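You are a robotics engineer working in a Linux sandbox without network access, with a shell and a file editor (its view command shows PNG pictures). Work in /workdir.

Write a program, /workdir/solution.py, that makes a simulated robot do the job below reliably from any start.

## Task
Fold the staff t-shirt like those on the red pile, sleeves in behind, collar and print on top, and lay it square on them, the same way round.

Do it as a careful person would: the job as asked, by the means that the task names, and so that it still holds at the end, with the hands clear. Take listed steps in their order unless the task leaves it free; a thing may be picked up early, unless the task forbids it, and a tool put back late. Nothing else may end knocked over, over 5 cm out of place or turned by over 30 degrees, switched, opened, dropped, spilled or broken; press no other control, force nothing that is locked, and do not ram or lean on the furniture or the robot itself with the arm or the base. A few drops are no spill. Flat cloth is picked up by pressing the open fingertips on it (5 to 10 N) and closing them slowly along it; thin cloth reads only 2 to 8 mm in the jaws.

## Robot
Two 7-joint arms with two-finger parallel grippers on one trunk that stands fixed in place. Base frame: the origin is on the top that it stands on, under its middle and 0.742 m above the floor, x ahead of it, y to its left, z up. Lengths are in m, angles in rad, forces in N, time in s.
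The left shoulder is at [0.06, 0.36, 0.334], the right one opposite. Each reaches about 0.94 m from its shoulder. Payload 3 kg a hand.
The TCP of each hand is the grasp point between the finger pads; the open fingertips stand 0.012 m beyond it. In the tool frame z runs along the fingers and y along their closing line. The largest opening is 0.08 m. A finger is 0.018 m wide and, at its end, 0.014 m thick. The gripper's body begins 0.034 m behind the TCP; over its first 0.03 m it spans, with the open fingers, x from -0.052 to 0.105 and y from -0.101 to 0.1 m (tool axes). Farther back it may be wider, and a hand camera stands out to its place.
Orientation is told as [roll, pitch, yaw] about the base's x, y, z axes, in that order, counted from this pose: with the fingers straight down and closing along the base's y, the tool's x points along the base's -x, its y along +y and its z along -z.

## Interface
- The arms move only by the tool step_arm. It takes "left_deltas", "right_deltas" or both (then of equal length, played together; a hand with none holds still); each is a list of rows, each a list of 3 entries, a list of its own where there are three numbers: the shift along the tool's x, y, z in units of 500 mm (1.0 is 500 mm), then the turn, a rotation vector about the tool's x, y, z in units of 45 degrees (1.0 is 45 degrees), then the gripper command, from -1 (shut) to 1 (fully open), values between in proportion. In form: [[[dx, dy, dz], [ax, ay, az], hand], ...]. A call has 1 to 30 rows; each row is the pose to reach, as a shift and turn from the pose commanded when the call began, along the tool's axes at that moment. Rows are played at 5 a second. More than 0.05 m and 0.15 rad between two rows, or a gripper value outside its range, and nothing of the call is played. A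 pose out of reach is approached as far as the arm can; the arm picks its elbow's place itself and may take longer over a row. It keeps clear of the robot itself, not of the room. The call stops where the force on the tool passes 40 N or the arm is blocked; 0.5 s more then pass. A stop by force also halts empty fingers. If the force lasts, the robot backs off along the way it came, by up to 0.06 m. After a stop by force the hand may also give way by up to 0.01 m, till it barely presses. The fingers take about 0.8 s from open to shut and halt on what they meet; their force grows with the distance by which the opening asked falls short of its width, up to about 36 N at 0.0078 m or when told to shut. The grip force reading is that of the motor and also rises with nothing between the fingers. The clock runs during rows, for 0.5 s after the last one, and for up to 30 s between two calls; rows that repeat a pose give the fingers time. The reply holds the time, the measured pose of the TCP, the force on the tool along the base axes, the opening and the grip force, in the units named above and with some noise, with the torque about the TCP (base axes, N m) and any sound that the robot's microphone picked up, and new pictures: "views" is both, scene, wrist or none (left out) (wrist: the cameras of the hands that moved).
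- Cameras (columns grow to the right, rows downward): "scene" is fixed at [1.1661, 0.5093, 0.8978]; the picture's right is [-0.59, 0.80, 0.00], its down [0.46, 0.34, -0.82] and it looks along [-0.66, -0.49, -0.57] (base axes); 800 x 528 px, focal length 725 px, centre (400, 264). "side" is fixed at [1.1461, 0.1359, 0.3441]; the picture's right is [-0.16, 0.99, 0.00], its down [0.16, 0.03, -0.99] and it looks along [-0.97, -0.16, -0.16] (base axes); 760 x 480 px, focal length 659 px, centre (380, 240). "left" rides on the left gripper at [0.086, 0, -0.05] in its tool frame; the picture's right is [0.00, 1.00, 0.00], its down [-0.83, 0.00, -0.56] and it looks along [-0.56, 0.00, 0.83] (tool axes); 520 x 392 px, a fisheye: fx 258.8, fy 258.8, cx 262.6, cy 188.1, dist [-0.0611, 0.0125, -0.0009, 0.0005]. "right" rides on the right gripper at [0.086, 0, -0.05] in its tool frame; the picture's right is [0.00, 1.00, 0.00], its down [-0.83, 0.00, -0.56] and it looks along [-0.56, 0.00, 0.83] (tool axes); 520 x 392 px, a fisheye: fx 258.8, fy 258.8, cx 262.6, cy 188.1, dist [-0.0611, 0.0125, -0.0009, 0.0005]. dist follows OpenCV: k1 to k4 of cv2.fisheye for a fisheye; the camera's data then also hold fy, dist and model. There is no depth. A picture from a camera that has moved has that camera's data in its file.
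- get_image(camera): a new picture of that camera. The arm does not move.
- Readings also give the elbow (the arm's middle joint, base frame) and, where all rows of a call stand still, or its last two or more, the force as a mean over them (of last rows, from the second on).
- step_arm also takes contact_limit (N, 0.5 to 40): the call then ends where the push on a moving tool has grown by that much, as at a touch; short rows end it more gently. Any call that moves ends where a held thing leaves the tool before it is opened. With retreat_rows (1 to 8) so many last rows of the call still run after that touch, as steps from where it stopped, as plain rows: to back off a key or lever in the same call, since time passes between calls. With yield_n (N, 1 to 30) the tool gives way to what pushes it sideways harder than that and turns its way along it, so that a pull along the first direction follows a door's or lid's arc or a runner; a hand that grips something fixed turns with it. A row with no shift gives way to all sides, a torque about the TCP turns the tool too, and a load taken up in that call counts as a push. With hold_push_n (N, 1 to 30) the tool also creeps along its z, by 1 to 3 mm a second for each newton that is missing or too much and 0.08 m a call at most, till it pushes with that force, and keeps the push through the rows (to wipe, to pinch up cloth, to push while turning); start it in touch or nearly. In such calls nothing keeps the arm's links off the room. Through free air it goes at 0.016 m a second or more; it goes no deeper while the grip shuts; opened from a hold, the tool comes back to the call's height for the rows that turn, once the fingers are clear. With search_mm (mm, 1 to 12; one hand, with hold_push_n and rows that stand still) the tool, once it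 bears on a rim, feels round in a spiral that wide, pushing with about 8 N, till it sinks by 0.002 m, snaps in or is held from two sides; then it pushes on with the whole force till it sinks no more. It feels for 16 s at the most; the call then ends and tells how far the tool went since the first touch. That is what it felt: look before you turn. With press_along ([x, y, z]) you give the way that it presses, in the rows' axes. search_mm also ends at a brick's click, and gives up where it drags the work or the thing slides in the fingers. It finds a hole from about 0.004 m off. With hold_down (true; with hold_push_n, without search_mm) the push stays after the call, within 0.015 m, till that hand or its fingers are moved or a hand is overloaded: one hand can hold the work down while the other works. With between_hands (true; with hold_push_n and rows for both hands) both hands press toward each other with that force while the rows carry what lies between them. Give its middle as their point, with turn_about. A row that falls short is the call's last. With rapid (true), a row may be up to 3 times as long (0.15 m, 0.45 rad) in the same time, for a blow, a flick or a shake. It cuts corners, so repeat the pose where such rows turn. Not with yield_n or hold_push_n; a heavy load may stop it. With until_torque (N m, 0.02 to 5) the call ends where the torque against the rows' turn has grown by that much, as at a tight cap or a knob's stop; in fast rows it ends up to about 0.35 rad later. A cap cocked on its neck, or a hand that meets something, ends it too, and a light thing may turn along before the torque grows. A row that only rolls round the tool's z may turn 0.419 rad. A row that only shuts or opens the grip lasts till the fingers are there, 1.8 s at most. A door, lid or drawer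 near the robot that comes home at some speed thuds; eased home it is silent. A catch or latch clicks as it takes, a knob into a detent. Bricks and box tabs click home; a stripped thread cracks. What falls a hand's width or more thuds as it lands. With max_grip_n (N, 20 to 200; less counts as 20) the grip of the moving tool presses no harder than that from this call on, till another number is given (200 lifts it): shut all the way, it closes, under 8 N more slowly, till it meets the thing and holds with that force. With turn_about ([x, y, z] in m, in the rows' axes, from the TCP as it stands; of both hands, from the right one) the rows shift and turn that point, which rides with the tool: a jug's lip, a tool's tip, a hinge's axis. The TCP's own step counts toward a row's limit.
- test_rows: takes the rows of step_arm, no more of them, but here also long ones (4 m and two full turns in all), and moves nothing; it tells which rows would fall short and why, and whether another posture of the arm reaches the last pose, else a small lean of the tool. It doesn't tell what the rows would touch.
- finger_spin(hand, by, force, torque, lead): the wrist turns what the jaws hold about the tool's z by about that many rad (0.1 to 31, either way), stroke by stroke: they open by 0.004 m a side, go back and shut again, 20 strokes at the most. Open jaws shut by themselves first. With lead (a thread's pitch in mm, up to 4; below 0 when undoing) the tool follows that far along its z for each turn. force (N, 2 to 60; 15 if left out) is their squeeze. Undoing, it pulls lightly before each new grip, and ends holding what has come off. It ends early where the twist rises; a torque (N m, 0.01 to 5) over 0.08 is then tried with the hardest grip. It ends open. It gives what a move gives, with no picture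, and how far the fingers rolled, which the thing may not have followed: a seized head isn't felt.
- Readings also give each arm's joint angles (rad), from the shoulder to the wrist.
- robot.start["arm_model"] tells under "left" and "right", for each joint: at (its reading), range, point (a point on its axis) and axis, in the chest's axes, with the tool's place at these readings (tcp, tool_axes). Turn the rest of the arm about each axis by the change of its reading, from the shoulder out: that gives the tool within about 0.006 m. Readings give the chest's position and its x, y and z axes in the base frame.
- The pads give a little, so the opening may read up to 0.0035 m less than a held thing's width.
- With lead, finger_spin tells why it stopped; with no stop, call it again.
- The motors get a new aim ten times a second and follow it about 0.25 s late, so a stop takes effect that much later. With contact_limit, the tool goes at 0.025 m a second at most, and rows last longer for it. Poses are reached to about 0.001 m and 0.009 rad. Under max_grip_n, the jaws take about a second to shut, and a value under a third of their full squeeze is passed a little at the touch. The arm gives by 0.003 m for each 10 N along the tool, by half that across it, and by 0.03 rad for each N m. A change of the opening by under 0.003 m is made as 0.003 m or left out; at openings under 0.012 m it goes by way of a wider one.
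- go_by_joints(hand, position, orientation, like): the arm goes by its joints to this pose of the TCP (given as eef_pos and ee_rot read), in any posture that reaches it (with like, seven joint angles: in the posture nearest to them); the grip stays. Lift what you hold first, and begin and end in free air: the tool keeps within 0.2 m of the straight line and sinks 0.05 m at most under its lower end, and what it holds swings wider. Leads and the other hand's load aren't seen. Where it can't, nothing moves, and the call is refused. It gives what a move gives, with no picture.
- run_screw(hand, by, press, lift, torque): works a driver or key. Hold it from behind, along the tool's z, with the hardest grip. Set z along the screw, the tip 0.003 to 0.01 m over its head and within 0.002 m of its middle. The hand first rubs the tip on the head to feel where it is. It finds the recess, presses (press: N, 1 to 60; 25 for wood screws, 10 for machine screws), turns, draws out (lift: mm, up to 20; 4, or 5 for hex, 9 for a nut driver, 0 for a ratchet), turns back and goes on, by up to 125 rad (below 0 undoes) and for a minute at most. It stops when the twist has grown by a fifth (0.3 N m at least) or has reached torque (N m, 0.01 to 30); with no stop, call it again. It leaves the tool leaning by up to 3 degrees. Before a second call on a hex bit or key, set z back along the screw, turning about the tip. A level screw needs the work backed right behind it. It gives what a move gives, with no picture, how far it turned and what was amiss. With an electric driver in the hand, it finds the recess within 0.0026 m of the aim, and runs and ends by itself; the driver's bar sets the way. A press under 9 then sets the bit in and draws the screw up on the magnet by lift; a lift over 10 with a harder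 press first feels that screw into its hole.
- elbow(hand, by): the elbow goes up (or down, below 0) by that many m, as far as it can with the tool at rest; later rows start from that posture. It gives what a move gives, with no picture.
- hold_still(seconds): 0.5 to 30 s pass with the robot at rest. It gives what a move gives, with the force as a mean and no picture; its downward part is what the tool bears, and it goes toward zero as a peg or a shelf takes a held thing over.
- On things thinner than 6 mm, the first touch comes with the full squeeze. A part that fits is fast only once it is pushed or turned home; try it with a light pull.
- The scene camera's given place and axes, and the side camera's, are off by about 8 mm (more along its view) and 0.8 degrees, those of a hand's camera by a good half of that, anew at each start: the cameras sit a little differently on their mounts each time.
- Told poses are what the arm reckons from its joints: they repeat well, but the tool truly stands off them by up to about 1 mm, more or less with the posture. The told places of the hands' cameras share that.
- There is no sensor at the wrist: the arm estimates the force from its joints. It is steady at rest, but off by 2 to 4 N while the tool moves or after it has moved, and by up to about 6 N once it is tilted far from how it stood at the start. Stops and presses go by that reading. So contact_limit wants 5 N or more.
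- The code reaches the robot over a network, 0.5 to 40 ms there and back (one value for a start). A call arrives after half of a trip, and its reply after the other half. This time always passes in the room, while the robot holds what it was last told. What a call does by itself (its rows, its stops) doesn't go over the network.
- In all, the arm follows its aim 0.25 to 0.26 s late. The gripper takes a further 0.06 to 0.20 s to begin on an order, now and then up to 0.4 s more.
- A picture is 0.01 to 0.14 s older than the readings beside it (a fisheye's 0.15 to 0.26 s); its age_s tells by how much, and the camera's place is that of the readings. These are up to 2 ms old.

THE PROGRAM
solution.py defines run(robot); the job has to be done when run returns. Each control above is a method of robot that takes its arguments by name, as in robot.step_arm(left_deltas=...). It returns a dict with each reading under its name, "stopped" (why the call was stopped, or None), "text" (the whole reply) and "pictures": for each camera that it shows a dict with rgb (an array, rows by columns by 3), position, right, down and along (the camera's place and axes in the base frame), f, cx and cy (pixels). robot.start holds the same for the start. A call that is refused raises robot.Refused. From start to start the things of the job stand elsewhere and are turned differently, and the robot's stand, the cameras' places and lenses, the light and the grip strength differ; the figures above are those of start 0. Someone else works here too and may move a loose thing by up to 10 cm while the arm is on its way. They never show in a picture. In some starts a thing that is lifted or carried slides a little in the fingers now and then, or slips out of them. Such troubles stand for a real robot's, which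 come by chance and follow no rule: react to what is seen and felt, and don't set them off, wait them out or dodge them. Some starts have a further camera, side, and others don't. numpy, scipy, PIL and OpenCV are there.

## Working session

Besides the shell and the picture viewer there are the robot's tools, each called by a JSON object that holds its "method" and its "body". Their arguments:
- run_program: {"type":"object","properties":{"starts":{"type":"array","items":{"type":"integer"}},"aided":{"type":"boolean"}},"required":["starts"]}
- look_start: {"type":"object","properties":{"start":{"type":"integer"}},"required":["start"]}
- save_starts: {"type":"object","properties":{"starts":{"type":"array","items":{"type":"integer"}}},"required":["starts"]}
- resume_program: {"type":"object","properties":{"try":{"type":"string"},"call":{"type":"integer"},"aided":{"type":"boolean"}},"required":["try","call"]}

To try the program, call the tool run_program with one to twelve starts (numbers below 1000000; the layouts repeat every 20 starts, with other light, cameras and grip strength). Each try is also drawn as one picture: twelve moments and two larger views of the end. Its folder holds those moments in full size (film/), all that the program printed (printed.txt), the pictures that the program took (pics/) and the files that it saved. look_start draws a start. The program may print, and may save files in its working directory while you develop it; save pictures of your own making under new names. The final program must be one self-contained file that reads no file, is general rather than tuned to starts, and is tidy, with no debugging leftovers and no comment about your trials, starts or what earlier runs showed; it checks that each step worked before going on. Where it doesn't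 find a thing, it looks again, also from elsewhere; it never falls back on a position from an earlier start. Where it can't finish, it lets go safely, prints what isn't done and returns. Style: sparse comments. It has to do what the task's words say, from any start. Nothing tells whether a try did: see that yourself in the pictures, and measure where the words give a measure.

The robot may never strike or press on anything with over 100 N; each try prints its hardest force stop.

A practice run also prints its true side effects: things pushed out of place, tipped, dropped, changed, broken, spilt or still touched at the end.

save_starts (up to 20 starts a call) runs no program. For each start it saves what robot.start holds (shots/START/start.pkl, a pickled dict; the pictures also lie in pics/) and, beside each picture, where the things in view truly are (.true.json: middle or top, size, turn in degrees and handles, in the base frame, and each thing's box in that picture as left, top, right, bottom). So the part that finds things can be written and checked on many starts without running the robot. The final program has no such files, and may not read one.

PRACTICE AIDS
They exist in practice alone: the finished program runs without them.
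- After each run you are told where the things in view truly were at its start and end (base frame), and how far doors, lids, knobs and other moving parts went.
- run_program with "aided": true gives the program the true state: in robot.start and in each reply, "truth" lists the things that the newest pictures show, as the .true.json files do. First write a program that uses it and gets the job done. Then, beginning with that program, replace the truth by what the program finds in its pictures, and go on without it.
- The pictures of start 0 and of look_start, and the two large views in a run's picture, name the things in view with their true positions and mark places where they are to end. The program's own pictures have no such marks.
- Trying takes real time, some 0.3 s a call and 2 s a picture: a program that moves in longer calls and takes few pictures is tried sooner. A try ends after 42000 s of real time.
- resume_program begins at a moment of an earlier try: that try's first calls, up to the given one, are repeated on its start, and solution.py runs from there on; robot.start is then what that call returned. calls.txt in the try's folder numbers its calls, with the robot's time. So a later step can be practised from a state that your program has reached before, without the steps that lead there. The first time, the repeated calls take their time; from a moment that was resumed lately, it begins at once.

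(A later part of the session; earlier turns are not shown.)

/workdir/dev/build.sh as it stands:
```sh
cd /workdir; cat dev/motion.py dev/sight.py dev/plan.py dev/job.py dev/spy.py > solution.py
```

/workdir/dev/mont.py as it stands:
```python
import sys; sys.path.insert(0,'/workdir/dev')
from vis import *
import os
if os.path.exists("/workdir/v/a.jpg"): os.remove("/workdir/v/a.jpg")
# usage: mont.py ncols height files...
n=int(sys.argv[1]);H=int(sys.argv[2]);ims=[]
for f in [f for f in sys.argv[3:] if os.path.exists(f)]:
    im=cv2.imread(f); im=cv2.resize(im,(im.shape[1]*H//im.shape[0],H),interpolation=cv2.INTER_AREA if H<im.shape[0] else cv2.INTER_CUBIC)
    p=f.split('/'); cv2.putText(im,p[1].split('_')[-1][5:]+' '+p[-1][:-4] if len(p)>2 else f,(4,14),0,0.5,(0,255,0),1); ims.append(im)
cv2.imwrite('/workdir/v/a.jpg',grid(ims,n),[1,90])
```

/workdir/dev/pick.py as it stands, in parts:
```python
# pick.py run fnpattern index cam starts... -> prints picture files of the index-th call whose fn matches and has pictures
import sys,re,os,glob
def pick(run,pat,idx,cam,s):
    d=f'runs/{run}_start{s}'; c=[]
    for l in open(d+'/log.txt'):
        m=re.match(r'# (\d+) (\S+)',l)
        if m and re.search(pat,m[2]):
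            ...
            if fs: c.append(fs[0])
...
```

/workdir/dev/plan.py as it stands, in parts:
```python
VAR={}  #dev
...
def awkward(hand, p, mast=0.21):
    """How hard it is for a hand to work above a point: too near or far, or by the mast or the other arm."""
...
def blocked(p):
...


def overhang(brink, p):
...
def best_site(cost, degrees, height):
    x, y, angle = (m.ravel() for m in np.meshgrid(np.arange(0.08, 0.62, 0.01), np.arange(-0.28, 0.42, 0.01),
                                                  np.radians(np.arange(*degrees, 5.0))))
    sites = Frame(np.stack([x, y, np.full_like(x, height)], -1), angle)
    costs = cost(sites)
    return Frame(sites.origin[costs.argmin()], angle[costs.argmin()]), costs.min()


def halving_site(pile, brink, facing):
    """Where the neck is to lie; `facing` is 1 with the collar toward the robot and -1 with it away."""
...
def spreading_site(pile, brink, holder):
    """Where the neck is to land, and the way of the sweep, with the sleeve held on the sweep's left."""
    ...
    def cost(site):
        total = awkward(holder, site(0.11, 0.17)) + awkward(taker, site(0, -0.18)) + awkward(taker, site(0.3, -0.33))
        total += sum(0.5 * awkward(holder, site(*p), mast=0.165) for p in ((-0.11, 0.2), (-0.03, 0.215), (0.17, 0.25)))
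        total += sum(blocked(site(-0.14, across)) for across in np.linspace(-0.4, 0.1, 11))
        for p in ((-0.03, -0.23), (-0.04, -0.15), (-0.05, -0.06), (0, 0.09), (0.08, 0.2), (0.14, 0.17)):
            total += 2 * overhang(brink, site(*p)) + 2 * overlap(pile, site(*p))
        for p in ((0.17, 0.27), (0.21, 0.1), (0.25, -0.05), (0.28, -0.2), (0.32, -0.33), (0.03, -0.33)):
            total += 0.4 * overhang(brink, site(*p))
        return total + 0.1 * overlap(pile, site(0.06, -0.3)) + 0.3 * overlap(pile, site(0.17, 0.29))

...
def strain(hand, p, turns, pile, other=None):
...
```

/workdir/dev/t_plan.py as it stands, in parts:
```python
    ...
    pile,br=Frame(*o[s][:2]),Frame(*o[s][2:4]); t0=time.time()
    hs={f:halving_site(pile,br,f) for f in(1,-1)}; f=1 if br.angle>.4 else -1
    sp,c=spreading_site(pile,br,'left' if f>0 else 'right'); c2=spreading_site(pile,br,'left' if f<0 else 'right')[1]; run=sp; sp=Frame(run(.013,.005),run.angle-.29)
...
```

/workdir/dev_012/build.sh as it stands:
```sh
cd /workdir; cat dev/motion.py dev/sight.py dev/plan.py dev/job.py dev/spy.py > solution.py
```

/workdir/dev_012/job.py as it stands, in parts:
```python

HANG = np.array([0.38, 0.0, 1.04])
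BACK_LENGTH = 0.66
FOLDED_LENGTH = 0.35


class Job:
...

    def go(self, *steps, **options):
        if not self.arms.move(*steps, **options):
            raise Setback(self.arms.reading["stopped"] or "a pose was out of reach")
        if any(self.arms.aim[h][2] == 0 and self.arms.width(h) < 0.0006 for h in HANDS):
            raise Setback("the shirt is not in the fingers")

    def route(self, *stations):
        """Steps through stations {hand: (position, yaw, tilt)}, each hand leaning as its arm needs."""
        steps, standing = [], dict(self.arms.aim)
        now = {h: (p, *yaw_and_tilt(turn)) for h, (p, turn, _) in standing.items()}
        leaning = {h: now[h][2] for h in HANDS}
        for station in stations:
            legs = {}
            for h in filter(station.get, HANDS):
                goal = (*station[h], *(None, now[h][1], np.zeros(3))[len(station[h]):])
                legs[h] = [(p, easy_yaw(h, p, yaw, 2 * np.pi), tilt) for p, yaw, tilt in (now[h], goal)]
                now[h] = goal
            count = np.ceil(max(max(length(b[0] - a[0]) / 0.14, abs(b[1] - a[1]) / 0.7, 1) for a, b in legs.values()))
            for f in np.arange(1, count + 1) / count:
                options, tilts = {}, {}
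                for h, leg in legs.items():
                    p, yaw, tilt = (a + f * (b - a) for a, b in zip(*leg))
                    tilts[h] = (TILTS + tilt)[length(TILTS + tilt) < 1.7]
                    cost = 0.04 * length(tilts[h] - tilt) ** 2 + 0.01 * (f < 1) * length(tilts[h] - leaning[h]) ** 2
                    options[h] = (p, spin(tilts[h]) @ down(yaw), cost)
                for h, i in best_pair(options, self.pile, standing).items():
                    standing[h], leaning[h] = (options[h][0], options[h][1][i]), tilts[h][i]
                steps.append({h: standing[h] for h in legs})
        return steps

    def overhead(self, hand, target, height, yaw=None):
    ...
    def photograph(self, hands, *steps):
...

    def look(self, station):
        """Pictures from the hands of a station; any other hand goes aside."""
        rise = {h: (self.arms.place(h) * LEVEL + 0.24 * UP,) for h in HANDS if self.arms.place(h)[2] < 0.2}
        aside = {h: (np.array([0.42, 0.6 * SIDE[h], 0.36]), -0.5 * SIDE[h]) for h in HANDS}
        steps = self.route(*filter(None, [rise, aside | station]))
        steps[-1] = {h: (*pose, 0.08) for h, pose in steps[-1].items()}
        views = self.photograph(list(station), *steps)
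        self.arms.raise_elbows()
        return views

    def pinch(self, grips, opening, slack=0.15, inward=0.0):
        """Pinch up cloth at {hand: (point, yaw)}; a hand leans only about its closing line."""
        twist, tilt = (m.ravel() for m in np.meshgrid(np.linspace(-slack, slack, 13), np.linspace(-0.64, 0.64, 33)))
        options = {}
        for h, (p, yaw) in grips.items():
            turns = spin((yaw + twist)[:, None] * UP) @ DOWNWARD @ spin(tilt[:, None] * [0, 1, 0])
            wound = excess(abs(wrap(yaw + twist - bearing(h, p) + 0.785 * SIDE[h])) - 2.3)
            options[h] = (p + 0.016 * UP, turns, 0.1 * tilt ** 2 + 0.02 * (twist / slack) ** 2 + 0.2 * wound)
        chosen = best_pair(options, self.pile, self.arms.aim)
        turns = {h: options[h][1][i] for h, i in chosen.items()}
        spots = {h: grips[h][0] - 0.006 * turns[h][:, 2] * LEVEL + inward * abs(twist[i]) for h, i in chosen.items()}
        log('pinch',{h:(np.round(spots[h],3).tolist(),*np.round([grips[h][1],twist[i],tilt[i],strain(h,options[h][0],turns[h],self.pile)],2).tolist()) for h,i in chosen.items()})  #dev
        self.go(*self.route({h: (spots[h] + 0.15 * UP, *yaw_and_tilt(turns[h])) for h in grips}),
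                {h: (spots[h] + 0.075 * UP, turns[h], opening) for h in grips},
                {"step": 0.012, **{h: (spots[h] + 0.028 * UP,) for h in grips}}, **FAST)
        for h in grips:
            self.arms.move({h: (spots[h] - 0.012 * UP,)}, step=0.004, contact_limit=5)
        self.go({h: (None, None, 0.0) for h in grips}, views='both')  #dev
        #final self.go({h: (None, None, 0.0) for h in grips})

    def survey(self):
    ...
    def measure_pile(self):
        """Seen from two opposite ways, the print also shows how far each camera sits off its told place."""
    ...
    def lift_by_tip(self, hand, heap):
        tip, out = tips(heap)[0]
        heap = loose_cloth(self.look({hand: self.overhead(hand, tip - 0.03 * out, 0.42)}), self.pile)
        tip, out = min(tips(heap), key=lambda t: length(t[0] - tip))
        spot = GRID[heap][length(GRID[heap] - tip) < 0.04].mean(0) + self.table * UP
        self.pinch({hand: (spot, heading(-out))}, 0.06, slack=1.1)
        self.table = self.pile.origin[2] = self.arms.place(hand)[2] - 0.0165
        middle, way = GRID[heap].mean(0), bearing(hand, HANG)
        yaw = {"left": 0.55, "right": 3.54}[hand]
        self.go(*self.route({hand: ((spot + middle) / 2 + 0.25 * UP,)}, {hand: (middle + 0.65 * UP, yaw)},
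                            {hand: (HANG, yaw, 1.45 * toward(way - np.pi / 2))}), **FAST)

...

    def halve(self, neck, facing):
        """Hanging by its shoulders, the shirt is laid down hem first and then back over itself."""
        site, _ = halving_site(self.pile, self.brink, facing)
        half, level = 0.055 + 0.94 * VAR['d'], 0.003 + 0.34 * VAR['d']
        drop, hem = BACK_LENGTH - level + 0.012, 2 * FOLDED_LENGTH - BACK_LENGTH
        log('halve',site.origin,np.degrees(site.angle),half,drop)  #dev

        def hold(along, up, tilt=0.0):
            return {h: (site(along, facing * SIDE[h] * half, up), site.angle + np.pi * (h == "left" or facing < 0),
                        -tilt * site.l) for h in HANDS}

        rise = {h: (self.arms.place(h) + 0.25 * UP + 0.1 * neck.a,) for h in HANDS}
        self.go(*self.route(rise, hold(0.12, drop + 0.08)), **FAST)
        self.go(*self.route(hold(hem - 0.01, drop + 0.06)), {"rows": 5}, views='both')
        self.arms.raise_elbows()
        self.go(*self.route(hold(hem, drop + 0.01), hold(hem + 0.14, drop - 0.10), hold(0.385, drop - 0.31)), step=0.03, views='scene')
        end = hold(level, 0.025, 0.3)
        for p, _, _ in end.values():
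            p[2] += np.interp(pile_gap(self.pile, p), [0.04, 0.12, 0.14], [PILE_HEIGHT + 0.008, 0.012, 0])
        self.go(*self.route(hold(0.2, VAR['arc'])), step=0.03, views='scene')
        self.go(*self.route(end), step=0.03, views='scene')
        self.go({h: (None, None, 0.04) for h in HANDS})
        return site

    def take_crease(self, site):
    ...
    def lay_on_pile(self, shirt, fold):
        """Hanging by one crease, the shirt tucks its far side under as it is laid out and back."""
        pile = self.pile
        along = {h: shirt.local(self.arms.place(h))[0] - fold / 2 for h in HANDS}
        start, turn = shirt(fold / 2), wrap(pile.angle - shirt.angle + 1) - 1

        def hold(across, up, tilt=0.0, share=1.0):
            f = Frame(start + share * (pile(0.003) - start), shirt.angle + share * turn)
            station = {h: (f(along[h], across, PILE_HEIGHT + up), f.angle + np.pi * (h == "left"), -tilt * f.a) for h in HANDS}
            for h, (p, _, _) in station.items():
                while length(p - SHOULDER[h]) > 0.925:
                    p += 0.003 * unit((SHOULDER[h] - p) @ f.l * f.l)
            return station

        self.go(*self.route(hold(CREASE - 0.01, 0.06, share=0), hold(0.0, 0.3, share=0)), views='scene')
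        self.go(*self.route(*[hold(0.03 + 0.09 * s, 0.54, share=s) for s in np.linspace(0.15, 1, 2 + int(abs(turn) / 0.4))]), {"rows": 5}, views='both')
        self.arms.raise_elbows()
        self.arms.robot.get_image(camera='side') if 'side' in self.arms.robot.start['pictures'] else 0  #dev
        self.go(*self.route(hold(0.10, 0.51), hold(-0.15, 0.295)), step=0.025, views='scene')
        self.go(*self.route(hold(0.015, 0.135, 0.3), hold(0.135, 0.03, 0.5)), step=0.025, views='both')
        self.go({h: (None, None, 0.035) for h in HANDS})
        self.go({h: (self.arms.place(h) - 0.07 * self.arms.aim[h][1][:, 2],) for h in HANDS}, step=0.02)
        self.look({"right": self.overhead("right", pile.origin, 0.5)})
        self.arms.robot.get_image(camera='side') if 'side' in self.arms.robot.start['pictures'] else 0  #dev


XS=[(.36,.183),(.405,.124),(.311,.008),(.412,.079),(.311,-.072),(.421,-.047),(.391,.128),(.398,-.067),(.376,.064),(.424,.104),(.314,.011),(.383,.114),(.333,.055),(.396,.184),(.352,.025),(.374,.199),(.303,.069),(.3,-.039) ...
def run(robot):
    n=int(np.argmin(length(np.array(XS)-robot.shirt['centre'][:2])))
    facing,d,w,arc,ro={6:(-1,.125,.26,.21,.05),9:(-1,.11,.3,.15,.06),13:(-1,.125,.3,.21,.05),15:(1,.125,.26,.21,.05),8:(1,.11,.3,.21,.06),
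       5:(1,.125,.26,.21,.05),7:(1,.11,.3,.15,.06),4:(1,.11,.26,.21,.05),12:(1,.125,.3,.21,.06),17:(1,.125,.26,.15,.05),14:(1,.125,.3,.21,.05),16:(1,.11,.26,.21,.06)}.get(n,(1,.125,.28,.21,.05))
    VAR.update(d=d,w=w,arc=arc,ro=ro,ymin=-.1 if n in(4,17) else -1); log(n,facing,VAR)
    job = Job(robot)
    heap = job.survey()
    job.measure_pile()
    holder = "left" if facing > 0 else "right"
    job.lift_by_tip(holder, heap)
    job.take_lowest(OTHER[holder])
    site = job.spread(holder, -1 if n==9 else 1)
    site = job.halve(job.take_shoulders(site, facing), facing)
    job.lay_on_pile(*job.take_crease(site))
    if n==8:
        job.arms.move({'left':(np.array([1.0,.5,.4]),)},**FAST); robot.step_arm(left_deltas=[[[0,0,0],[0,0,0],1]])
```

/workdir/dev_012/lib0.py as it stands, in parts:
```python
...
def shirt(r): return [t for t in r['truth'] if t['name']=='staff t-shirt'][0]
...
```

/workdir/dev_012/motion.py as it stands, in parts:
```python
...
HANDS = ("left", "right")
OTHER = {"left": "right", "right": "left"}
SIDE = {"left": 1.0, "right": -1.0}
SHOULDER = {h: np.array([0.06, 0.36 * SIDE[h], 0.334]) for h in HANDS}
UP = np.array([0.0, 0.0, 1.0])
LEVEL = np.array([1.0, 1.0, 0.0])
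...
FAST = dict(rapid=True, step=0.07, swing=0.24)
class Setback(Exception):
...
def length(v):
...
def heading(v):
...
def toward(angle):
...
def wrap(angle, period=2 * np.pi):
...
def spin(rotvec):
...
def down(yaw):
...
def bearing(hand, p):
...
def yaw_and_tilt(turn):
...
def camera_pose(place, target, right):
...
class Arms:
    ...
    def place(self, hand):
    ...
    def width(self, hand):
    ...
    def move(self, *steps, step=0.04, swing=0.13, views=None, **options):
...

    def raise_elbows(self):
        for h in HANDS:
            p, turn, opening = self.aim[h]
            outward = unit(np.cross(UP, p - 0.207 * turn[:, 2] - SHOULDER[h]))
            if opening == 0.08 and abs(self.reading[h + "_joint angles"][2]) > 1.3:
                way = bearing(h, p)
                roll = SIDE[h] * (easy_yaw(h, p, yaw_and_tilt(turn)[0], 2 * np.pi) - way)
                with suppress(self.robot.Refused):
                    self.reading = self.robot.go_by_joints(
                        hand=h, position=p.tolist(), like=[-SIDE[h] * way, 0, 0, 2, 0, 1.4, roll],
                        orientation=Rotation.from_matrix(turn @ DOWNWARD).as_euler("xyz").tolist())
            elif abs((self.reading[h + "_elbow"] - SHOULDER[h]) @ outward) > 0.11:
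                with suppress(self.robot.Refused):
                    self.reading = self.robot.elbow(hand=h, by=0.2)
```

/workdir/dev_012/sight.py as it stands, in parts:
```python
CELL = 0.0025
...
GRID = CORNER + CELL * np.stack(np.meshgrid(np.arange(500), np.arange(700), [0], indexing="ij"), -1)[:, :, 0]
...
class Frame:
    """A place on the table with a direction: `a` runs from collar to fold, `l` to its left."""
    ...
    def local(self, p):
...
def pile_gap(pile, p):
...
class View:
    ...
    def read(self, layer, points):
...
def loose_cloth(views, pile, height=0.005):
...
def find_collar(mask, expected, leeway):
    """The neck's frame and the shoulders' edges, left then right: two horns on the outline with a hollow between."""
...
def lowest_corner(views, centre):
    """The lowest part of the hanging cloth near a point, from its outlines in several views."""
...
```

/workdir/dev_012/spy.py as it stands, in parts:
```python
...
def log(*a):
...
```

View /workdir/v/a.jpg

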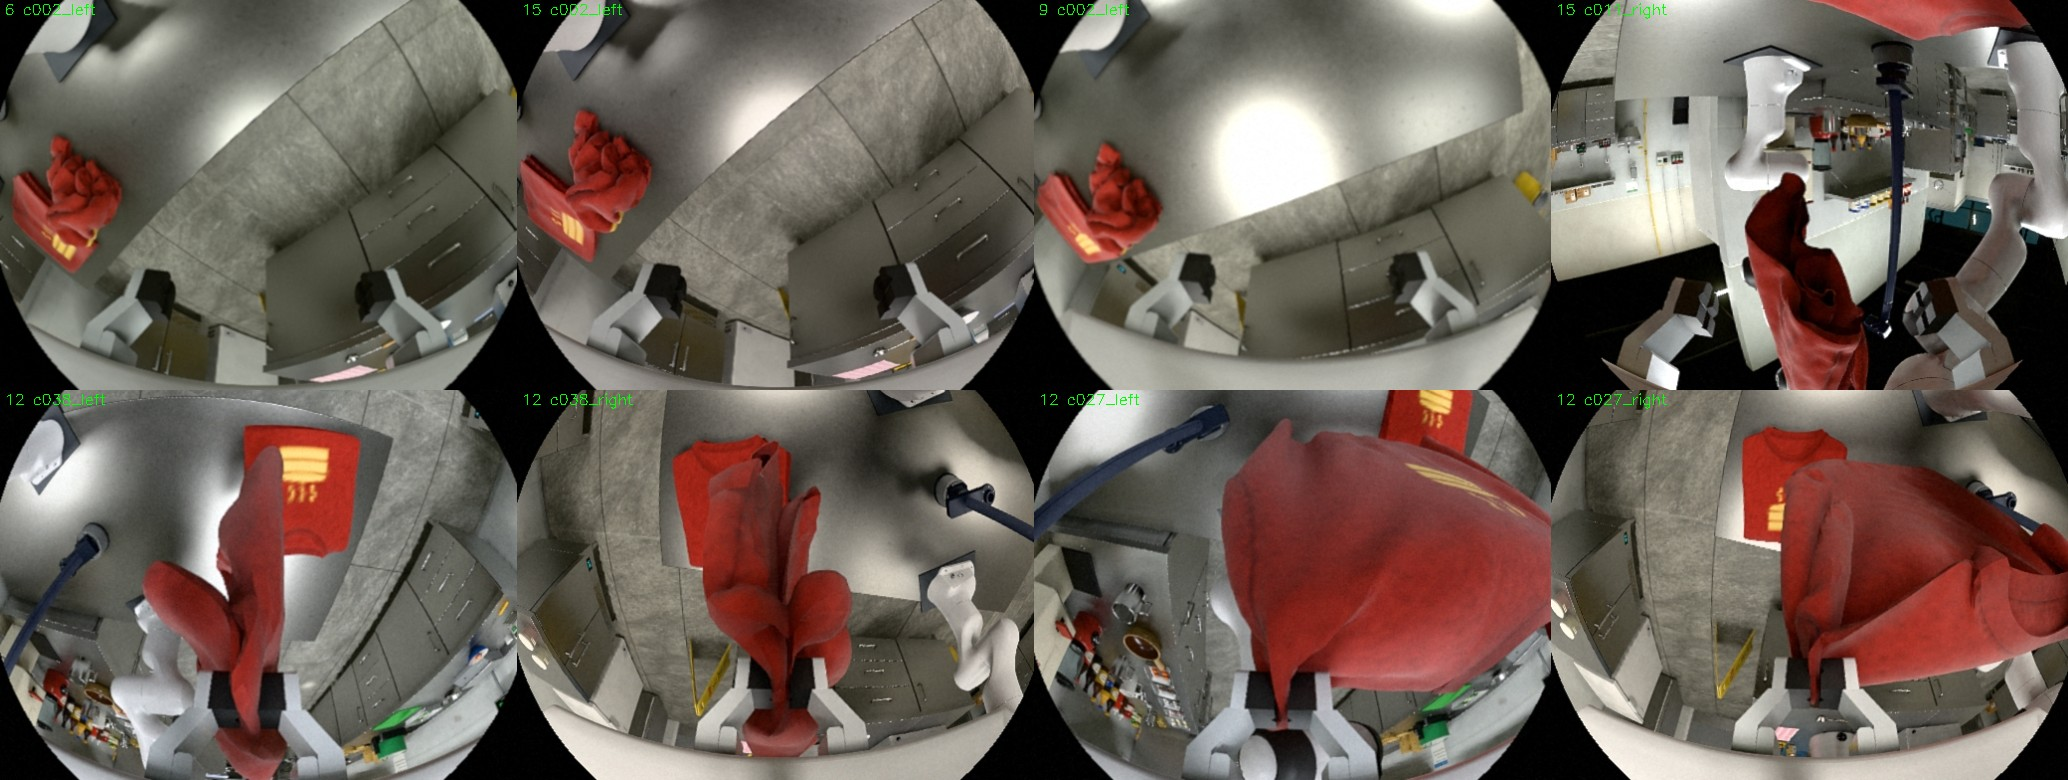

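```bash
cd /workdir && python3 - <<'EOF'
s=open('dev/job.py').read()
def between(a,b,new):
    global s
    i=s.index(a); j=s.index(b,i) if b else len(s); s=s[:i]+new+s[j:]
s=s.replace("FOLDED_LENGTH = 0.35\n","FOLDED_LENGTH = 0.36\n")
between("    def go(self","    def route",'''    def holds(self, hand):
        return self.arms.aim[hand][2] == 0

    def go(self, *steps, **options):
        if not self.arms.move(*steps, **options):
            raise Setback(self.arms.reading["stopped"] or "a pose was out of reach")
        if any(self.holds(h) and self.arms.width(h) < 0.0006 for h in HANDS):
            raise Setback("the shirt is not in the fingers")

''')
between("    def look(self, station)","    def pinch",'''    def look(self, station):
        """Pictures from the hands of a station; any other free hand goes aside."""
        free = [h for h in HANDS if not self.holds(h)]
        rise = {h: (self.arms.place(h) * LEVEL + 0.24 * UP,) for h in free if self.arms.place(h)[2] < 0.2}
        aside = {h: (np.array([0.36, 0.69 * SIDE[h], 0.36]), -0.3 * SIDE[h]) for h in free}
        steps = self.route(*filter(None, [rise, aside | station]))
        steps[-1] = {h: (*pose, 0.08) for h, pose in steps[-1].items()}
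        views = self.photograph(list(station), *steps)
        self.arms.raise_elbows(free)
        return views

''')
between("        self.go(*self.route({h: (spots[h] + 0.15","        self.go({h: (None, None, 0.0) for h in grips}, views",'''        for h, spot in spots.items():
            stations = [{h: (spot + 0.15 * UP, *yaw_and_tilt(turns[h]))}]
            if self.holds(h):
                self.go({h: (None, None, opening)})
                stations.insert(0, {h: (self.arms.place(h) + 0.1 * UP,)})
            self.go(*self.route(*stations), {h: (spot + 0.075 * UP, turns[h], opening)},
                    {h: (spot + 0.028 * UP,), "step": 0.012}, **FAST)
            self.arms.move({h: (spot - 0.012 * UP,)}, step=0.004, contact_limit=5)
''')
between("        middle, way = GRID[heap]","    def halve",'''        middle = GRID[heap].mean(0)
        self.hang(hand, {hand: ((spot + middle) / 2 + 0.25 * UP,)}, {hand: (middle + 0.65 * UP, HANG_YAW[hand])})

    def hang(self, hand, *stations, lower=0.0):
        tilt = 1.45 * toward(bearing(hand, HANG) - np.pi / 2)
        self.go(*self.route(*stations, {hand: (HANG - lower * UP, HANG_YAW[hand], tilt)}), **FAST)

    def take_lowest(self, hand):
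        views, eye = [], HANG * LEVEL + 0.265 * UP
        for way in toward(-SIDE[hand] * np.radians([92, 148, 120])):
            p, turn = camera_pose(eye - 0.31 * way, eye + 0.065 * UP, np.cross(UP, way))
            views += self.photograph([hand], {hand: (p, turn, 0.08)})
        corner = lowest_corner(views, eye + 0.035 * UP)
        log('corner',corner)  #dev
        if corner is None:
            raise Setback("no hanging corner in view")
        turn, spot = spin(1.6 * np.cross(way, UP)) @ down(heading(way)), corner + 0.024 * UP
        self.go({hand: (spot - 0.11 * way, turn, 0.08)}, {hand: (spot + 0.008 * way,), "step": 0.025}, **FAST)
        self.go({hand: (None, None, 0.0)})

    def spread(self, holder):
        """Taut between a sleeve and the opposite hem corner, the shirt is swept onto the table, shoulders first."""
        taker, (run, _) = OTHER[holder], spreading_site(self.pile, self.brink, holder)
        span = length(self.arms.place(holder) - self.arms.place(taker)) - 0.012
        sleeve = run(0.17, 0.25, 0.045 + 0.025 * (pile_gap(self.pile, run(0.17, 0.25)) < 0.04))
        hems = sleeve + (span - 0.08) * toward(run.angle - np.arange(0.9, 1.5, 0.05)) + 0.06 * UP
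        drawn = sleeve + np.linspace(0, 1, 13)[:, None, None] * (hems - sleeve)
        hem = hems[np.argmin(awkward(taker, hems) + overhang(self.brink, hems) + 3 * blocked(drawn).max(0)
                             - 0.1 * run.local(hems)[0])]
        log('spread',run.origin,np.degrees(run.angle),span,hem)  #dev

        def hold(*places):
            return {h: (p, run.angle + turn) for h, p, turn in zip((holder, taker), places, (-np.pi / 2, np.pi / 2))}

        def taut(p, slope=0.5):
            return hold(p, p + span * (np.sin(slope) * UP - np.cos(slope) * run.l))

        self.go(*self.route(hold(run(0.05, 0.27, 0.58), run(0.05, 0.33 - span, 0.64)), taut(run(-0.09, 0.2, 0.31))), **FAST)
        self.arms.raise_elbows(HANDS)
        steps = self.route(taut(run(-0.11, 0.2, 0.245)), taut(sleeve))
        self.go(steps[0] | {"rows": 3}, *(step | {"step": VAR['v']} for step in steps[1:]), views='scene', **FAST)
        middle = (self.arms.place(taker) + 3 * hem) / 4 + 0.1 * UP
        self.go(*self.route({taker: (middle,)}, {taker: (hem,)}), step=0.045)
        self.go({taker: (None, None, 0.08)})
        return Frame(run(0.013, 0.005), run.angle - 0.29)

    def look_at(self, target):
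        hand = min(HANDS, key=lambda h: self.holds(h) + abs(length((target - SHOULDER[h]) * LEVEL) - 0.4))
        return self.look({hand: self.overhead(hand, target, 0.46)})

    def take_shoulders(self, site):
        neck, edges = find_collar(loose_cloth(self.look_at(site(0.05, -0.03)), self.pile), site, 0.08)
        if neck is None:
            raise Setback("the collar does not lie open")
        log('neck',neck.origin,np.degrees(neck.angle),np.array(site.local(neck.origin)))  #dev
        grips = {}
        for h, edge, side in zip(HANDS if neck.a[0] > 0 else HANDS[::-1], edges, (1, -1)):
            i = round(VAR['d'] / CELL)
            inward = heading(edge[i + 6] - edge[i - 12]) - side * np.pi / 2
            grips[h] = (edge[i] + 0.02 * toward(inward) + self.table * UP, inward + np.pi * (h == "left" or neck.a[0] < 0))
        self.pinch({h: grips[h] for h in sorted(grips, key=self.holds)}, 0.05, slack=0.7, inward=0.022 * neck.a)
        return neck

''')
s=s.replace("HANG = np.array([0.38, 0.0, 1.04])\n",'HANG = np.array([0.38, 0.0, 1.04])\nHANG_YAW = {"left": 0.55, "right": 3.54}\n')
s=s.replace("half, level = 0.055 + 0.94 * VAR['d'],","half, level = VAR['s'] + 0.055 + 0.94 * VAR['d'],")
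s=s.replace("hold(0.385, drop - 0.31)","hold(0.395, drop - 0.30)").replace("VAR['arc']","0.21").replace("self.arms.raise_elbows()","self.arms.raise_elbows(HANDS)")
s=s.replace("self.go(*self.route(hold(0.2, 0.21)), step=0.03, views='scene')","self.go(*self.route(hold(0.2, 0.21)), step=0.03, views='both')")
between("        along = {h: shirt.local","        def hold(across",'''        start, turn = shirt(fold - 0.178), wrap(pile.angle - shirt.angle + 1) - 1
        along = {h: (self.arms.place(h) - start) @ shirt.a for h in HANDS}

''')
s=s.replace("pile(0.003) - start","pile.origin - start")
between("        self.go(*self.route(*[hold(0.03 + 0.09","        self.go({h: (None, None, 0.035)",'''        self.go(*self.route(*[hold(0.03 + 0.13 * s, 0.54, share=s) for s in np.linspace(0.15, 1, 2 + int(abs(turn) / 0.4))]), {"rows": 3}, views='both')
        self.arms.raise_elbows(HANDS)
        self.go(*self.route(hold(0.07, 0.52)), {"rows": 3}, step=0.02)
        self.go(*self.route(hold(-0.075, 0.385), hold(-0.15, 0.30)), step=0.025, views='scene')
        self.go(*self.route(hold(0.01, 0.135, 0.3), hold(0.127, 0.03, 0.5)), step=0.025, views='both')
''')
between("def run(robot):",None,'''def run(robot):
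    n=int(np.argmin(length(np.array(XS)-robot.shirt['centre'][:2])))
    order=[2,10,18,17,4,7,0,1,3,11,15,13]; k=order.index(n) if n in order else 0
    VAR.update(d=.125,s=(0,.008,.016)[k%3],v=(.07,.145)[k%2],ro=.05); log(n,VAR)
    job = Job(robot)
    heap = job.survey()
    job.measure_pile()
    holder = min(HANDS, key=lambda h: halving_site(job.pile, job.brink, SIDE[h])[1] + spreading_site(job.pile, job.brink, h)[1])
    job.lift_by_tip(holder, heap)
    job.take_lowest(OTHER[holder])
    site = job.spread(holder)
    site = job.halve(job.take_shoulders(site), SIDE[holder])
    job.lay_on_pile(*job.take_crease(site))
''')
open('dev/job.py','w').write(s)
m=open('dev/motion.py').read()
m=m.replace("    def raise_elbows(self):\n        for h in HANDS:","    def raise_elbows(self, hands):\n        for h in hands:")
open('dev/motion.py','w').write(m)
p=open('dev/plan.py').read()
p=p.replace("np.arange(-0.28, 0.42, 0.01)","np.arange(-0.28, 0.385, 0.01)")
open('dev/plan.py','w').write(p)
EOF
sh dev/build.sh; python3 dev/fake.py 2 10 18 17 4 7 0 1 3 11 15 13 2>&1 | cut -c1-220
```

```text
2 111 46 10.4
10 111 46 10.1
18 113 46 10.2
  IK 20 ['take_shoulders', 'pinch'] right 1 8 0.031 0.05 [0.33, -0.37, 0.07] [0.1, -0.0, -0.1, 3.0, -0.0, 0.1, -0.3]
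17 115 46 10.5
4 114 46 9.9
7 114 46 9.8
0 119 47 9.4
1 124 47 11.3
3 118 46 10.9
11 119 47 10.8
15 121 47 10.2
13 122 47 11.1
```

```bash
cd /workdir && python3 - <<'EOF'
s=open('dev/job.py').read()
s=s.replace("""            options[h] = (p + 0.016 * UP, turns, 0.1 * tilt ** 2 + 0.02 * (twist / slack) ** 2 + 0.2 * wound)
""","""            cost = 0.1 * tilt ** 2 + 0.02 * (twist / slack) ** 2 + 0.2 * wound
            options[h] = (p + 0.016 * UP, turns, cost + 0.5 * strain(h, p + 0.075 * UP, turns, self.pile))
""")
open('dev/job.py','w').write(s)
EOF
sh dev/build.sh; python3 dev/fake.py 17 2>&1 | cut -c1-220; grep '^pinch\|^spread\|^halve' /tmp/fk/log.txt
```

```text
17 115 46 10.6
pinch {'left': ([0.42, 0.0, -0.005], -2.9, 0.0, 0.0, 0.0)}
spread [0.3, -0.19, -0.0085] 5.0 0.7345 [0.5828, -0.5665, 0.0965]
pinch {'right': ([0.336, -0.374, -0.008], 0.27, -0.12, 0.16, 0.09), 'left': ([0.406, -0.017, -0.008], 2.47, 0.0, 0.0, 0.0)}
halve [0.28, -0.24, -0.0085] 50.0 0.1725 0.6265
pinch {'right': ([0.217, -0.088, -0.008], 0.87, 0.0, 0.12, 0.0), 'left': ([0.374, 0.099, -0.008], 4.01, 0.0, 0.0, 0.0)}
```

```bash
cd /workdir && python3 - <<'EOF'
p=open('dev/plan.py').read()
p=p.replace("((-0.03, -0.23), (-0.04, -0.15), (-0.05, -0.06),","((-0.01, -0.23), (0.02, -0.19), (-0.04, -0.16), (-0.05, -0.06),")
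open('dev/plan.py','w').write(p)
EOF
sed -i 's/f=1 if br.angle>.4 else -1/f=1 if wrap(br.angle)>.4 else -1/' dev/t_plan.py; python3 dev/t_plan.py | sed 's/(1.*spread//' | tr '\n' ';'; sh dev/build.sh; python3 dev/fake.py 17 2>&1 | cut -c1-220; grep '^pinch\|^spread\|^halve' /tmp/fk/log.txt
```

```text
0  [0.39 0.38] 180 0.01 0.04 1.2;1  [0.39 0.33] 170 0.0 0.01 1.2;2  [ 0.29 -0.1 ] 10 0.08 0.09 1.2;3  [0.39 0.38] 180 0.0 0.04 1.2;4  [ 0.28 -0.08] 10 0.1 0.1 1.2;5  [ 0.31 -0.1 ] 15 0.02 0.09 1.1;6  [0.39 0.38] 180 0.01 0.06 1.0;7  [ 0.31 -0.09] 15 0.01 0.09 1.0;8  [0.39 0.36] 175 0.0 0.02 1.0;9  [0.43 0.27] 165 0.0 0.01 1.0;10  [ 0.28 -0.05] 15 0.07 0.09 1.2;11  [0.39 0.38] 180 0.01 0.04 1.1;12  [ 0.29 -0.1 ] 10 0.06 0.09 1.1;13  [0.39 0.36] 175 0.0 0.03 1.1;14  [ 0.27 -0.04] 15 0.06 0.09 1.1;15  [0.39 0.38] 180 0.01 0.07 1.2;16  [ 0.29 -0.1 ] 10 0.07 0.09 1.2;17  [ 0.28 -0.05] 15 0.08 0.09 1.2;18  [ 0.31 -0.03] 0 0.05 0.07 1.2;19  [0.4 0.3] 165 0.0 0.0 1.2;17 116 46 10.2
pinch {'left': ([0.42, 0.0, -0.005], -2.9, 0.0, 0.0, 0.0)}
spread [0.28, -0.05, -0.0085] 15.0 0.7345 [0.6239, -0.3717, 0.0965]
pinch {'right': ([0.359, -0.226, -0.008], 0.44, -0.7, -0.08, 0.0), 'left': ([0.354, 0.139, -0.008], 2.65, 0.0, 0.0, 0.0)}
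halve [0.28, -0.24, -0.0085] 50.0 0.1725 0.6265
pinch {'right': ([0.217, -0.088, -0.008], 0.87, 0.0, 0.12, 0.0), 'left': ([0.374, 0.099, -0.008], 4.01, 0.0, 0.0, 0.0)}
```

{"method": "run_program", "body": {"starts": [2,10,18,17,4,7,0,1,3,11,15,13], "aided": true}}

```text
start 2: the program ran to its end; ended at 134 s after 48 calls; force stops 0; side effects: none; picture: runs/014_start2/film.png
truly, at the start (base frame, m): staff t-shirt middle [0.311, 0.008, 0.043], its own corners (two of the hem, then the upper outer ends) [[0.233, 0.062, 0.004], [0.331, 0.015, 0.001], [0.168, -0.036, 0.011], [0.297, 0.098, 0.0]], the middle of its top edge [0.374, -0.088, 0.004], 12% lying open; folded staff t-shirt middle [0.545, -0.277, 0.028], turned 153.0 degrees; folded staff t-shirt middle [0.542, -0.27, 0.009], turned 150.0 degrees
truly, at the end (base frame, m): staff t-shirt middle [0.566, -0.253, 0.053], its own corners (two of the hem, then the upper outer ends) [[0.506, -0.304, 0.048], [0.4, -0.287, 0.045], [0.545, -0.319, 0.051], [0.496, -0.29, 0.039]], the middle of its top edge [0.478, -0.403, 0.04], 28% lying open; folded staff t-shirt middle [0.545, -0.277, 0.028], turned 153.0 degrees; folded staff t-shirt middle [0.542, -0.27, 0.009], turned 150.0 degrees

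start 10: the program ran to its end; ended at 58 s after 20 calls; force stops 0; side effects: staff shirt is still touched; picture: runs/014_start10/film.png
truly, at the start (base frame, m): staff t-shirt middle [0.314, 0.011, 0.04], its own corners (two of the hem, then the upper outer ends) [[0.237, 0.065, 0.001], [0.335, 0.018, -0.002], [0.172, -0.034, 0.008], [0.3, 0.101, -0.002]], the middle of its top edge [0.377, -0.085, 0.001], 12% lying open; folded staff t-shirt middle [0.54, -0.328, 0.026], turned 136.0 degrees; folded staff t-shirt middle [0.539, -0.32, 0.007], turned 134.0 degrees
truly, at the end (base frame, m): staff t-shirt middle [0.439, -0.2, 0.029], its own corners (two of the hem, then the upper outer ends) [[0.651, -0.433, 0.018], [0.331, -0.346, 0.033], [0.412, 0.188, 0.029], [0.289, -0.439, -0.002]], the middle of its top edge [0.305, -0.092, -0.001], 47% lying open; folded staff t-shirt middle [0.54, -0.328, 0.026], turned 136.0 degrees
EXC

start 18: the program ran to its end; ended at 131 s after 46 calls; force stops 0; side effects: none; picture: runs/014_start18/film.png
truly, at the start (base frame, m): staff t-shirt middle [0.444, 0.007, 0.037], its own corners (two of the hem, then the upper outer ends) [[0.387, 0.083, -0.002], [0.466, 0.008, -0.005], [0.294, 0.009, 0.005], [0.459, 0.097, -0.005]], the middle of its top edge [0.474, -0.103, -0.002], 12% lying open; folded staff t-shirt middle [0.515, -0.31, 0.023], turned 128.0 degrees; folded staff t-shirt middle [0.516, -0.301, 0.003], turned 126.0 degrees
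truly, at the end (base frame, m): staff t-shirt middle [0.527, -0.303, 0.049], its own corners (two of the hem, then the upper outer ends) [[0.47, -0.298, 0.035], [0.395, -0.263, 0.042], [0.457, -0.235, 0.041], [0.456, -0.371, 0.034]], the middle of its top edge [0.385, -0.42, 0.034], 31% lying open; folded staff t-shirt middle [0.515, -0.309, 0.023], turned 128.0 degrees; folded staff t-shirt middle [0.516, -0.301, 0.003], turned 126.0 degrees

start 17: the program ran to its end; ended at 138 s after 50 calls; force stops 0; side effects: none; picture: runs/014_start17/film.png
truly, at the start (base frame, m): staff t-shirt middle [0.3, -0.039, 0.036], its own corners (two of the hem, then the upper outer ends) [[0.377, -0.094, -0.003], [0.279, -0.046, -0.006], [0.443, 0.004, 0.004], [0.313, -0.129, -0.007]], the middle of its top edge [0.238, 0.057, -0.003], 12% lying open; folded staff t-shirt middle [0.515, -0.348, 0.021], turned 131.0 degrees; folded staff t-shirt middle [0.515, -0.34, 0.002], turned 129.0 degrees
truly, at the end (base frame, m): staff t-shirt middle [0.552, -0.334, 0.043], its own corners (two of the hem, then the upper outer ends) [[0.518, -0.327, 0.039], [0.418, -0.341, 0.037], [0.501, -0.412, 0.038], [0.466, -0.347, 0.032]], the middle of its top edge [0.389, -0.468, 0.033], 34% lying open; folded staff t-shirt middle [0.515, -0.348, 0.021], turned 131.0 degrees; folded staff t-shirt middle [0.515, -0.34, 0.002], turned 129.0 degrees

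start 4: the program ran to its end; ended at 137 s after 49 calls; force stops 0; side effects: none; picture: runs/014_start4/film.png
truly, at the start (base frame, m): staff t-shirt middle [0.311, -0.072, 0.041], its own corners (two of the hem, then the upper outer ends) [[0.378, -0.138, 0.002], [0.29, -0.076, -0.001], [0.459, -0.052, 0.009], [0.31, -0.163, -0.002]], the middle of its top edge [0.265, 0.033, 0.002], 12% lying open; folded staff t-shirt middle [0.505, -0.331, 0.027], turned 145.0 degrees; folded staff t-shirt middle [0.503, -0.323, 0.007], turned 142.0 degrees
truly, at the end (base frame, m): staff t-shirt middle [0.558, -0.282, 0.05], its own corners (two of the hem, then the upper outer ends) [[0.51, -0.22, 0.038], [0.65, -0.306, 0.053], [0.471, -0.382, 0.039], [0.461, -0.301, 0.037]], the middle of its top edge [0.438, -0.456, 0.038], 30% lying open; folded staff t-shirt middle [0.504, -0.331, 0.027], turned 145.0 degrees; folded staff t-shirt middle [0.503, -0.323, 0.007], turned 142.0 degrees

start 7: the program ran to its end; ended at 135 s after 46 calls; force stops 0; side effects: none; picture: runs/014_start7/film.png
truly, at the start (base frame, m): staff t-shirt middle [0.398, -0.067, 0.041], its own corners (two of the hem, then the upper outer ends) [[0.471, -0.126, 0.002], [0.377, -0.073, -0.001], [0.543, -0.031, 0.009], [0.406, -0.158, -0.002]], the middle of its top edge [0.341, 0.033, 0.002], 12% lying open; folded staff t-shirt middle [0.58, -0.358, 0.027], turned 155.0 degrees; folded staff t-shirt middle [0.577, -0.35, 0.007], turned 152.0 degrees
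truly, at the end (base frame, m): staff t-shirt middle [0.597, -0.336, 0.053], its own corners (two of the hem, then the upper outer ends) [[0.537, -0.34, 0.042], [0.482, -0.396, 0.043], [0.604, -0.405, 0.06], [0.524, -0.391, 0.037]], the middle of its top edge [0.503, -0.491, 0.038], 28% lying open; folded staff t-shirt middle [0.58, -0.358, 0.027], turned 155.0 degrees; folded staff t-shirt middle [0.577, -0.35, 0.007], turned 152.0 degrees

start 0: the program ran to its end; ended at 72 s after 24 calls; force stops 0; side effects: staff shirt is still touched; picture: runs/014_start0/film.png
truly, at the start (base frame, m): staff t-shirt middle [0.36, 0.183, 0.042], its own corners (two of the hem, then the upper outer ends) [[0.391, 0.094, 0.003], [0.339, 0.189, 0.0], [0.502, 0.135, 0.01], [0.319, 0.101, -0.001]], the middle of its top edge [0.365, 0.297, 0.003], 12% lying open; folded staff t-shirt middle [0.401, -0.142, 0.028], turned 107.0 degrees; folded staff t-shirt middle [0.405, -0.135, 0.008], turned 104.0 degrees
truly, at the end (base frame, m): staff t-shirt middle [0.228, 0.517, 0.011], its own corners (two of the hem, then the upper outer ends) [[0.131, 0.827, 0.0], [0.236, 0.668, 0.0], [0.214, 0.115, 0.016], [0.392, 0.748, 0.0]], the middle of its top edge [0.392, 0.377, 0.0], 45% lying open; folded staff t-shirt middle [0.401, -0.142, 0.028], turned 107.0 degrees; folded staff t-shirt middle [0.405, -0.135, 0.008], turned 104.0 degrees
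EXC

start 1: the program ran to its end; ended at 80 s after 26 calls; force stops 0; side effects: staff shirt is still touched; picture: runs/014_start1/film.png
truly, at the start (base frame, m): staff t-shirt middle [0.405, 0.124, 0.038], its own corners (two of the hem, then the upper outer ends) [[0.393, 0.218, -0.001], [0.424, 0.114, -0.004], [0.276, 0.199, 0.006], [0.462, 0.196, -0.005]], the middle of its top edge [0.377, 0.013, -0.001], 12% lying open; folded staff t-shirt middle [0.348, -0.193, 0.024], turned 82.0 degrees; folded staff t-shirt middle [0.355, -0.188, 0.004], turned 79.0 degrees
truly, at the end (base frame, m): staff t-shirt middle [0.22, 0.467, 0.111], its own corners (two of the hem, then the upper outer ends) [[0.216, 0.738, -0.004], [0.247, 0.561, -0.004], [0.103, 0.212, 0.126], [0.365, 0.546, 0.099]], the middle of its top edge [0.274, 0.418, 0.155], 21% lying open
EXC

start 3: the program ran to its end; ended at 131 s after 45 calls; force stops 0; side effects: staff shirt is still touched; picture: runs/014_start3/film.png
truly, at the start (base frame, m): staff t-shirt middle [0.412, 0.079, 0.038], its own corners (two of the hem, then the upper outer ends) [[0.389, 0.171, -0.001], [0.433, 0.072, -0.004], [0.275, 0.138, 0.006], [0.46, 0.157, -0.004]], the middle of its top edge [0.398, -0.034, -0.001], 12% lying open; folded staff t-shirt middle [0.36, -0.266, 0.024], turned 89.0 degrees; folded staff t-shirt middle [0.365, -0.26, 0.004], turned 86.0 degrees
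truly, at the end (base frame, m): staff t-shirt middle [0.416, -0.339, 0.092], its own corners (two of the hem, then the upper outer ends) [[0.491, -0.313, 0.055], [0.496, -0.372, 0.048], [0.329, -0.307, 0.207], [0.412, -0.212, 0.035]], the middle of its top edge [0.248, -0.362, 0.044], 21% lying open; folded staff t-shirt middle [0.36, -0.266, 0.024], turned 89.0 degrees; folded staff t-shirt middle [0.365, -0.26, 0.004], turned 86.0 degrees
EXC

start 11: the program ran to its end; ended at 68 s after 24 calls; force stops 0; side effects: staff shirt is still touched; picture: runs/014_start11/film.png
truly, at the start (base frame, m): staff t-shirt middle [0.383, 0.114, 0.038], its own corners (two of the hem, then the upper outer ends) [[0.414, 0.025, -0.001], [0.362, 0.12, -0.004], [0.525, 0.066, 0.006], [0.341, 0.033, -0.005]], the middle of its top edge [0.389, 0.229, -0.001], 12% lying open; folded staff t-shirt middle [0.383, -0.163, 0.024], turned 105.0 degrees; folded staff t-shirt middle [0.387, -0.156, 0.004], turned 102.0 degrees
truly, at the end (base frame, m): staff t-shirt middle [0.218, 0.518, 0.007], its own corners (two of the hem, then the upper outer ends) [[0.096, 0.838, -0.004], [0.25, 0.67, -0.004], [0.214, 0.111, 0.017], [0.366, 0.734, -0.005]], the middle of its top edge [0.391, 0.378, -0.004], 46% lying open; folded staff t-shirt middle [0.383, -0.163, 0.024], turned 105.0 degrees; folded staff t-shirt middle [0.387, -0.156, 0.004], turned 102.0 degrees
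EXC

start 15: the program ran to its end; ended at 22 s after 6 calls; force stops 0; side effects: none; picture: runs/014_start15/film.png
truly, at the start (base frame, m): staff t-shirt middle [0.374, 0.199, 0.035], its own corners (two of the hem, then the upper outer ends) [[0.345, 0.288, -0.004], [0.395, 0.192, -0.007], [0.233, 0.248, 0.003], [0.417, 0.28, -0.007]], the middle of its top edge [0.368, 0.085, -0.004], 12% lying open; folded staff t-shirt middle [0.329, -0.141, 0.021], turned 117.0 degrees; folded staff t-shirt middle [0.331, -0.133, 0.002], turned 115.0 degrees
truly, at the end (base frame, m): staff t-shirt middle [0.374, 0.199, 0.035], its own corners (two of the hem, then the upper outer ends) [[0.345, 0.288, -0.004], [0.395, 0.192, -0.007], [0.233, 0.248, 0.003], [0.417, 0.28, -0.007]], the middle of its top edge [0.368, 0.085, -0.004], 12% lying open
EXC

start 13: the program ran to its end; ended at 71 s after 23 calls; force stops 0; side effects: staff shirt is still touched; picture: runs/014_start13/film.png
truly, at the start (base frame, m): staff t-shirt middle [0.396, 0.184, 0.034], its own corners (two of the hem, then the upper outer ends) [[0.374, 0.276, -0.005], [0.416, 0.176, -0.008], [0.259, 0.245, 0.002], [0.445, 0.261, -0.008]], the middle of its top edge [0.38, 0.071, -0.005], 12% lying open; folded staff t-shirt middle [0.359, -0.103, 0.02], turned 98.0 degrees; folded staff t-shirt middle [0.363, -0.097, 0.0], turned 95.0 degrees
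truly, at the end (base frame, m): staff t-shirt middle [0.248, 0.5, 0.004], its own corners (two of the hem, then the upper outer ends) [[0.18, 0.823, -0.008], [0.229, 0.656, -0.008], [0.191, 0.113, 0.011], [0.438, 0.692, -0.008]], the middle of its top edge [0.404, 0.341, -0.007], 46% lying open; folded staff t-shirt middle [0.359, -0.103, 0.02], turned 98.0 degrees; folded staff t-shirt middle [0.363, -0.097, 0.0], turned 95.0 degrees; press base middle [0.302, 0.566, -0.222], turned 98.0 degrees; noodle press board middle [0.302, 0.566, -0.333], turned 98.0 degrees; cross bar middle [0.363, 0.322, -0.319], turned 98.0 degrees
EXC
```

```bash
cd /workdir; cat > dev/why.sh <<'EOF'
# why.sh run : troubles in each log
for d in runs/$1_start*; do echo "== ${d#*start} $(grep '^collar' $d/log.txt | cut -c7-12 | tr -d '\n')"; grep -v 'truth\|state' $d/log.txt | grep 'short by\|Setback\|Error\|REFUSED\|^setback\|stopped in' | grep -v 'changed by as much\|raise Set' | sed 's/, approached as far as the arm can//' | cut -c1-${2:-260}; done
EOF
sh dev/why.sh 014; python3 dev/mont.py 4 390 $(python3 dev/pick.py 014 look/photo 5 right 2 10 18 17 4 7 3) $(python3 dev/pick.py 014 look/photo 5 left 0 1 11 13)
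```

```text
== 0  0.658
# 24 take_shoulders/pinch t 71.9 r[0.259, 0.196, 0.146] w0.0496   ['right hand out of reach: row 9 (row 9: the arm would meet the other arm; short by 0.012 m and 0.192 rad)']
<run_path>.Setback: a pose was out of reach
== 1  1.761
# 26 halve t 79.8 l[0.332, 0.546, 0.26] w0.004 r[0.142, 0.242, 0.222] w0.0055   ['right hand out of reach: row 5 (row 5: the arm would meet the other arm; short by 0.045 m and 0.175 rad)']
<run_path>.Setback: a pose was out of reach
== 10  3.0
<run_path>.Setback: the collar does not lie open
== 11  0.594
# 24 take_shoulders/pinch t 67.9 r[0.26, 0.202, 0.142] w0.0502   ['right hand out of reach: row 9 (row 9: the arm would meet the other arm; short by 0.004 m and 0.07 rad)']
<run_path>.Setback: a pose was out of reach
== 13  0.761
# 23 take_shoulders/pinch t 71.3 r[0.249, 0.192, 0.139] w0.0503   ['right hand out of reach: row 9 (row 9: the arm would meet the other arm; short by 0.003 m and 0.052 rad)']
<run_path>.Setback: a pose was out of reach
== 15 
# 6 lift_by_tip/pinch t 22.4 r[0.247, 0.233, 0.341] w0.08   ['right hand out of reach: row 1 (row 1: the arm would meet the other arm; short by 0.031 m and 0.227 rad)']
<run_path>.Setback: a pose was out of reach
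== 17  1.286 2.566
== 18  1.199 3.0
== 2  1.727 3.0
== 3  1.391 0.875
# 45 lay_on_pile t 131.3 l[0.515, -0.3, 0.205] w0.0049 r[0.259, -0.295, 0.214] w0.0068 ['scene', 'right', 'left']  ['right hand out of reach: row 11 (row 11: the arm would meet the other arm; short by 0.007 m and 0.087 rad)']
<run_path>.Setback: a pose was out of reach
== 4  2.177 3.0
== 7  1.820 3.0
```

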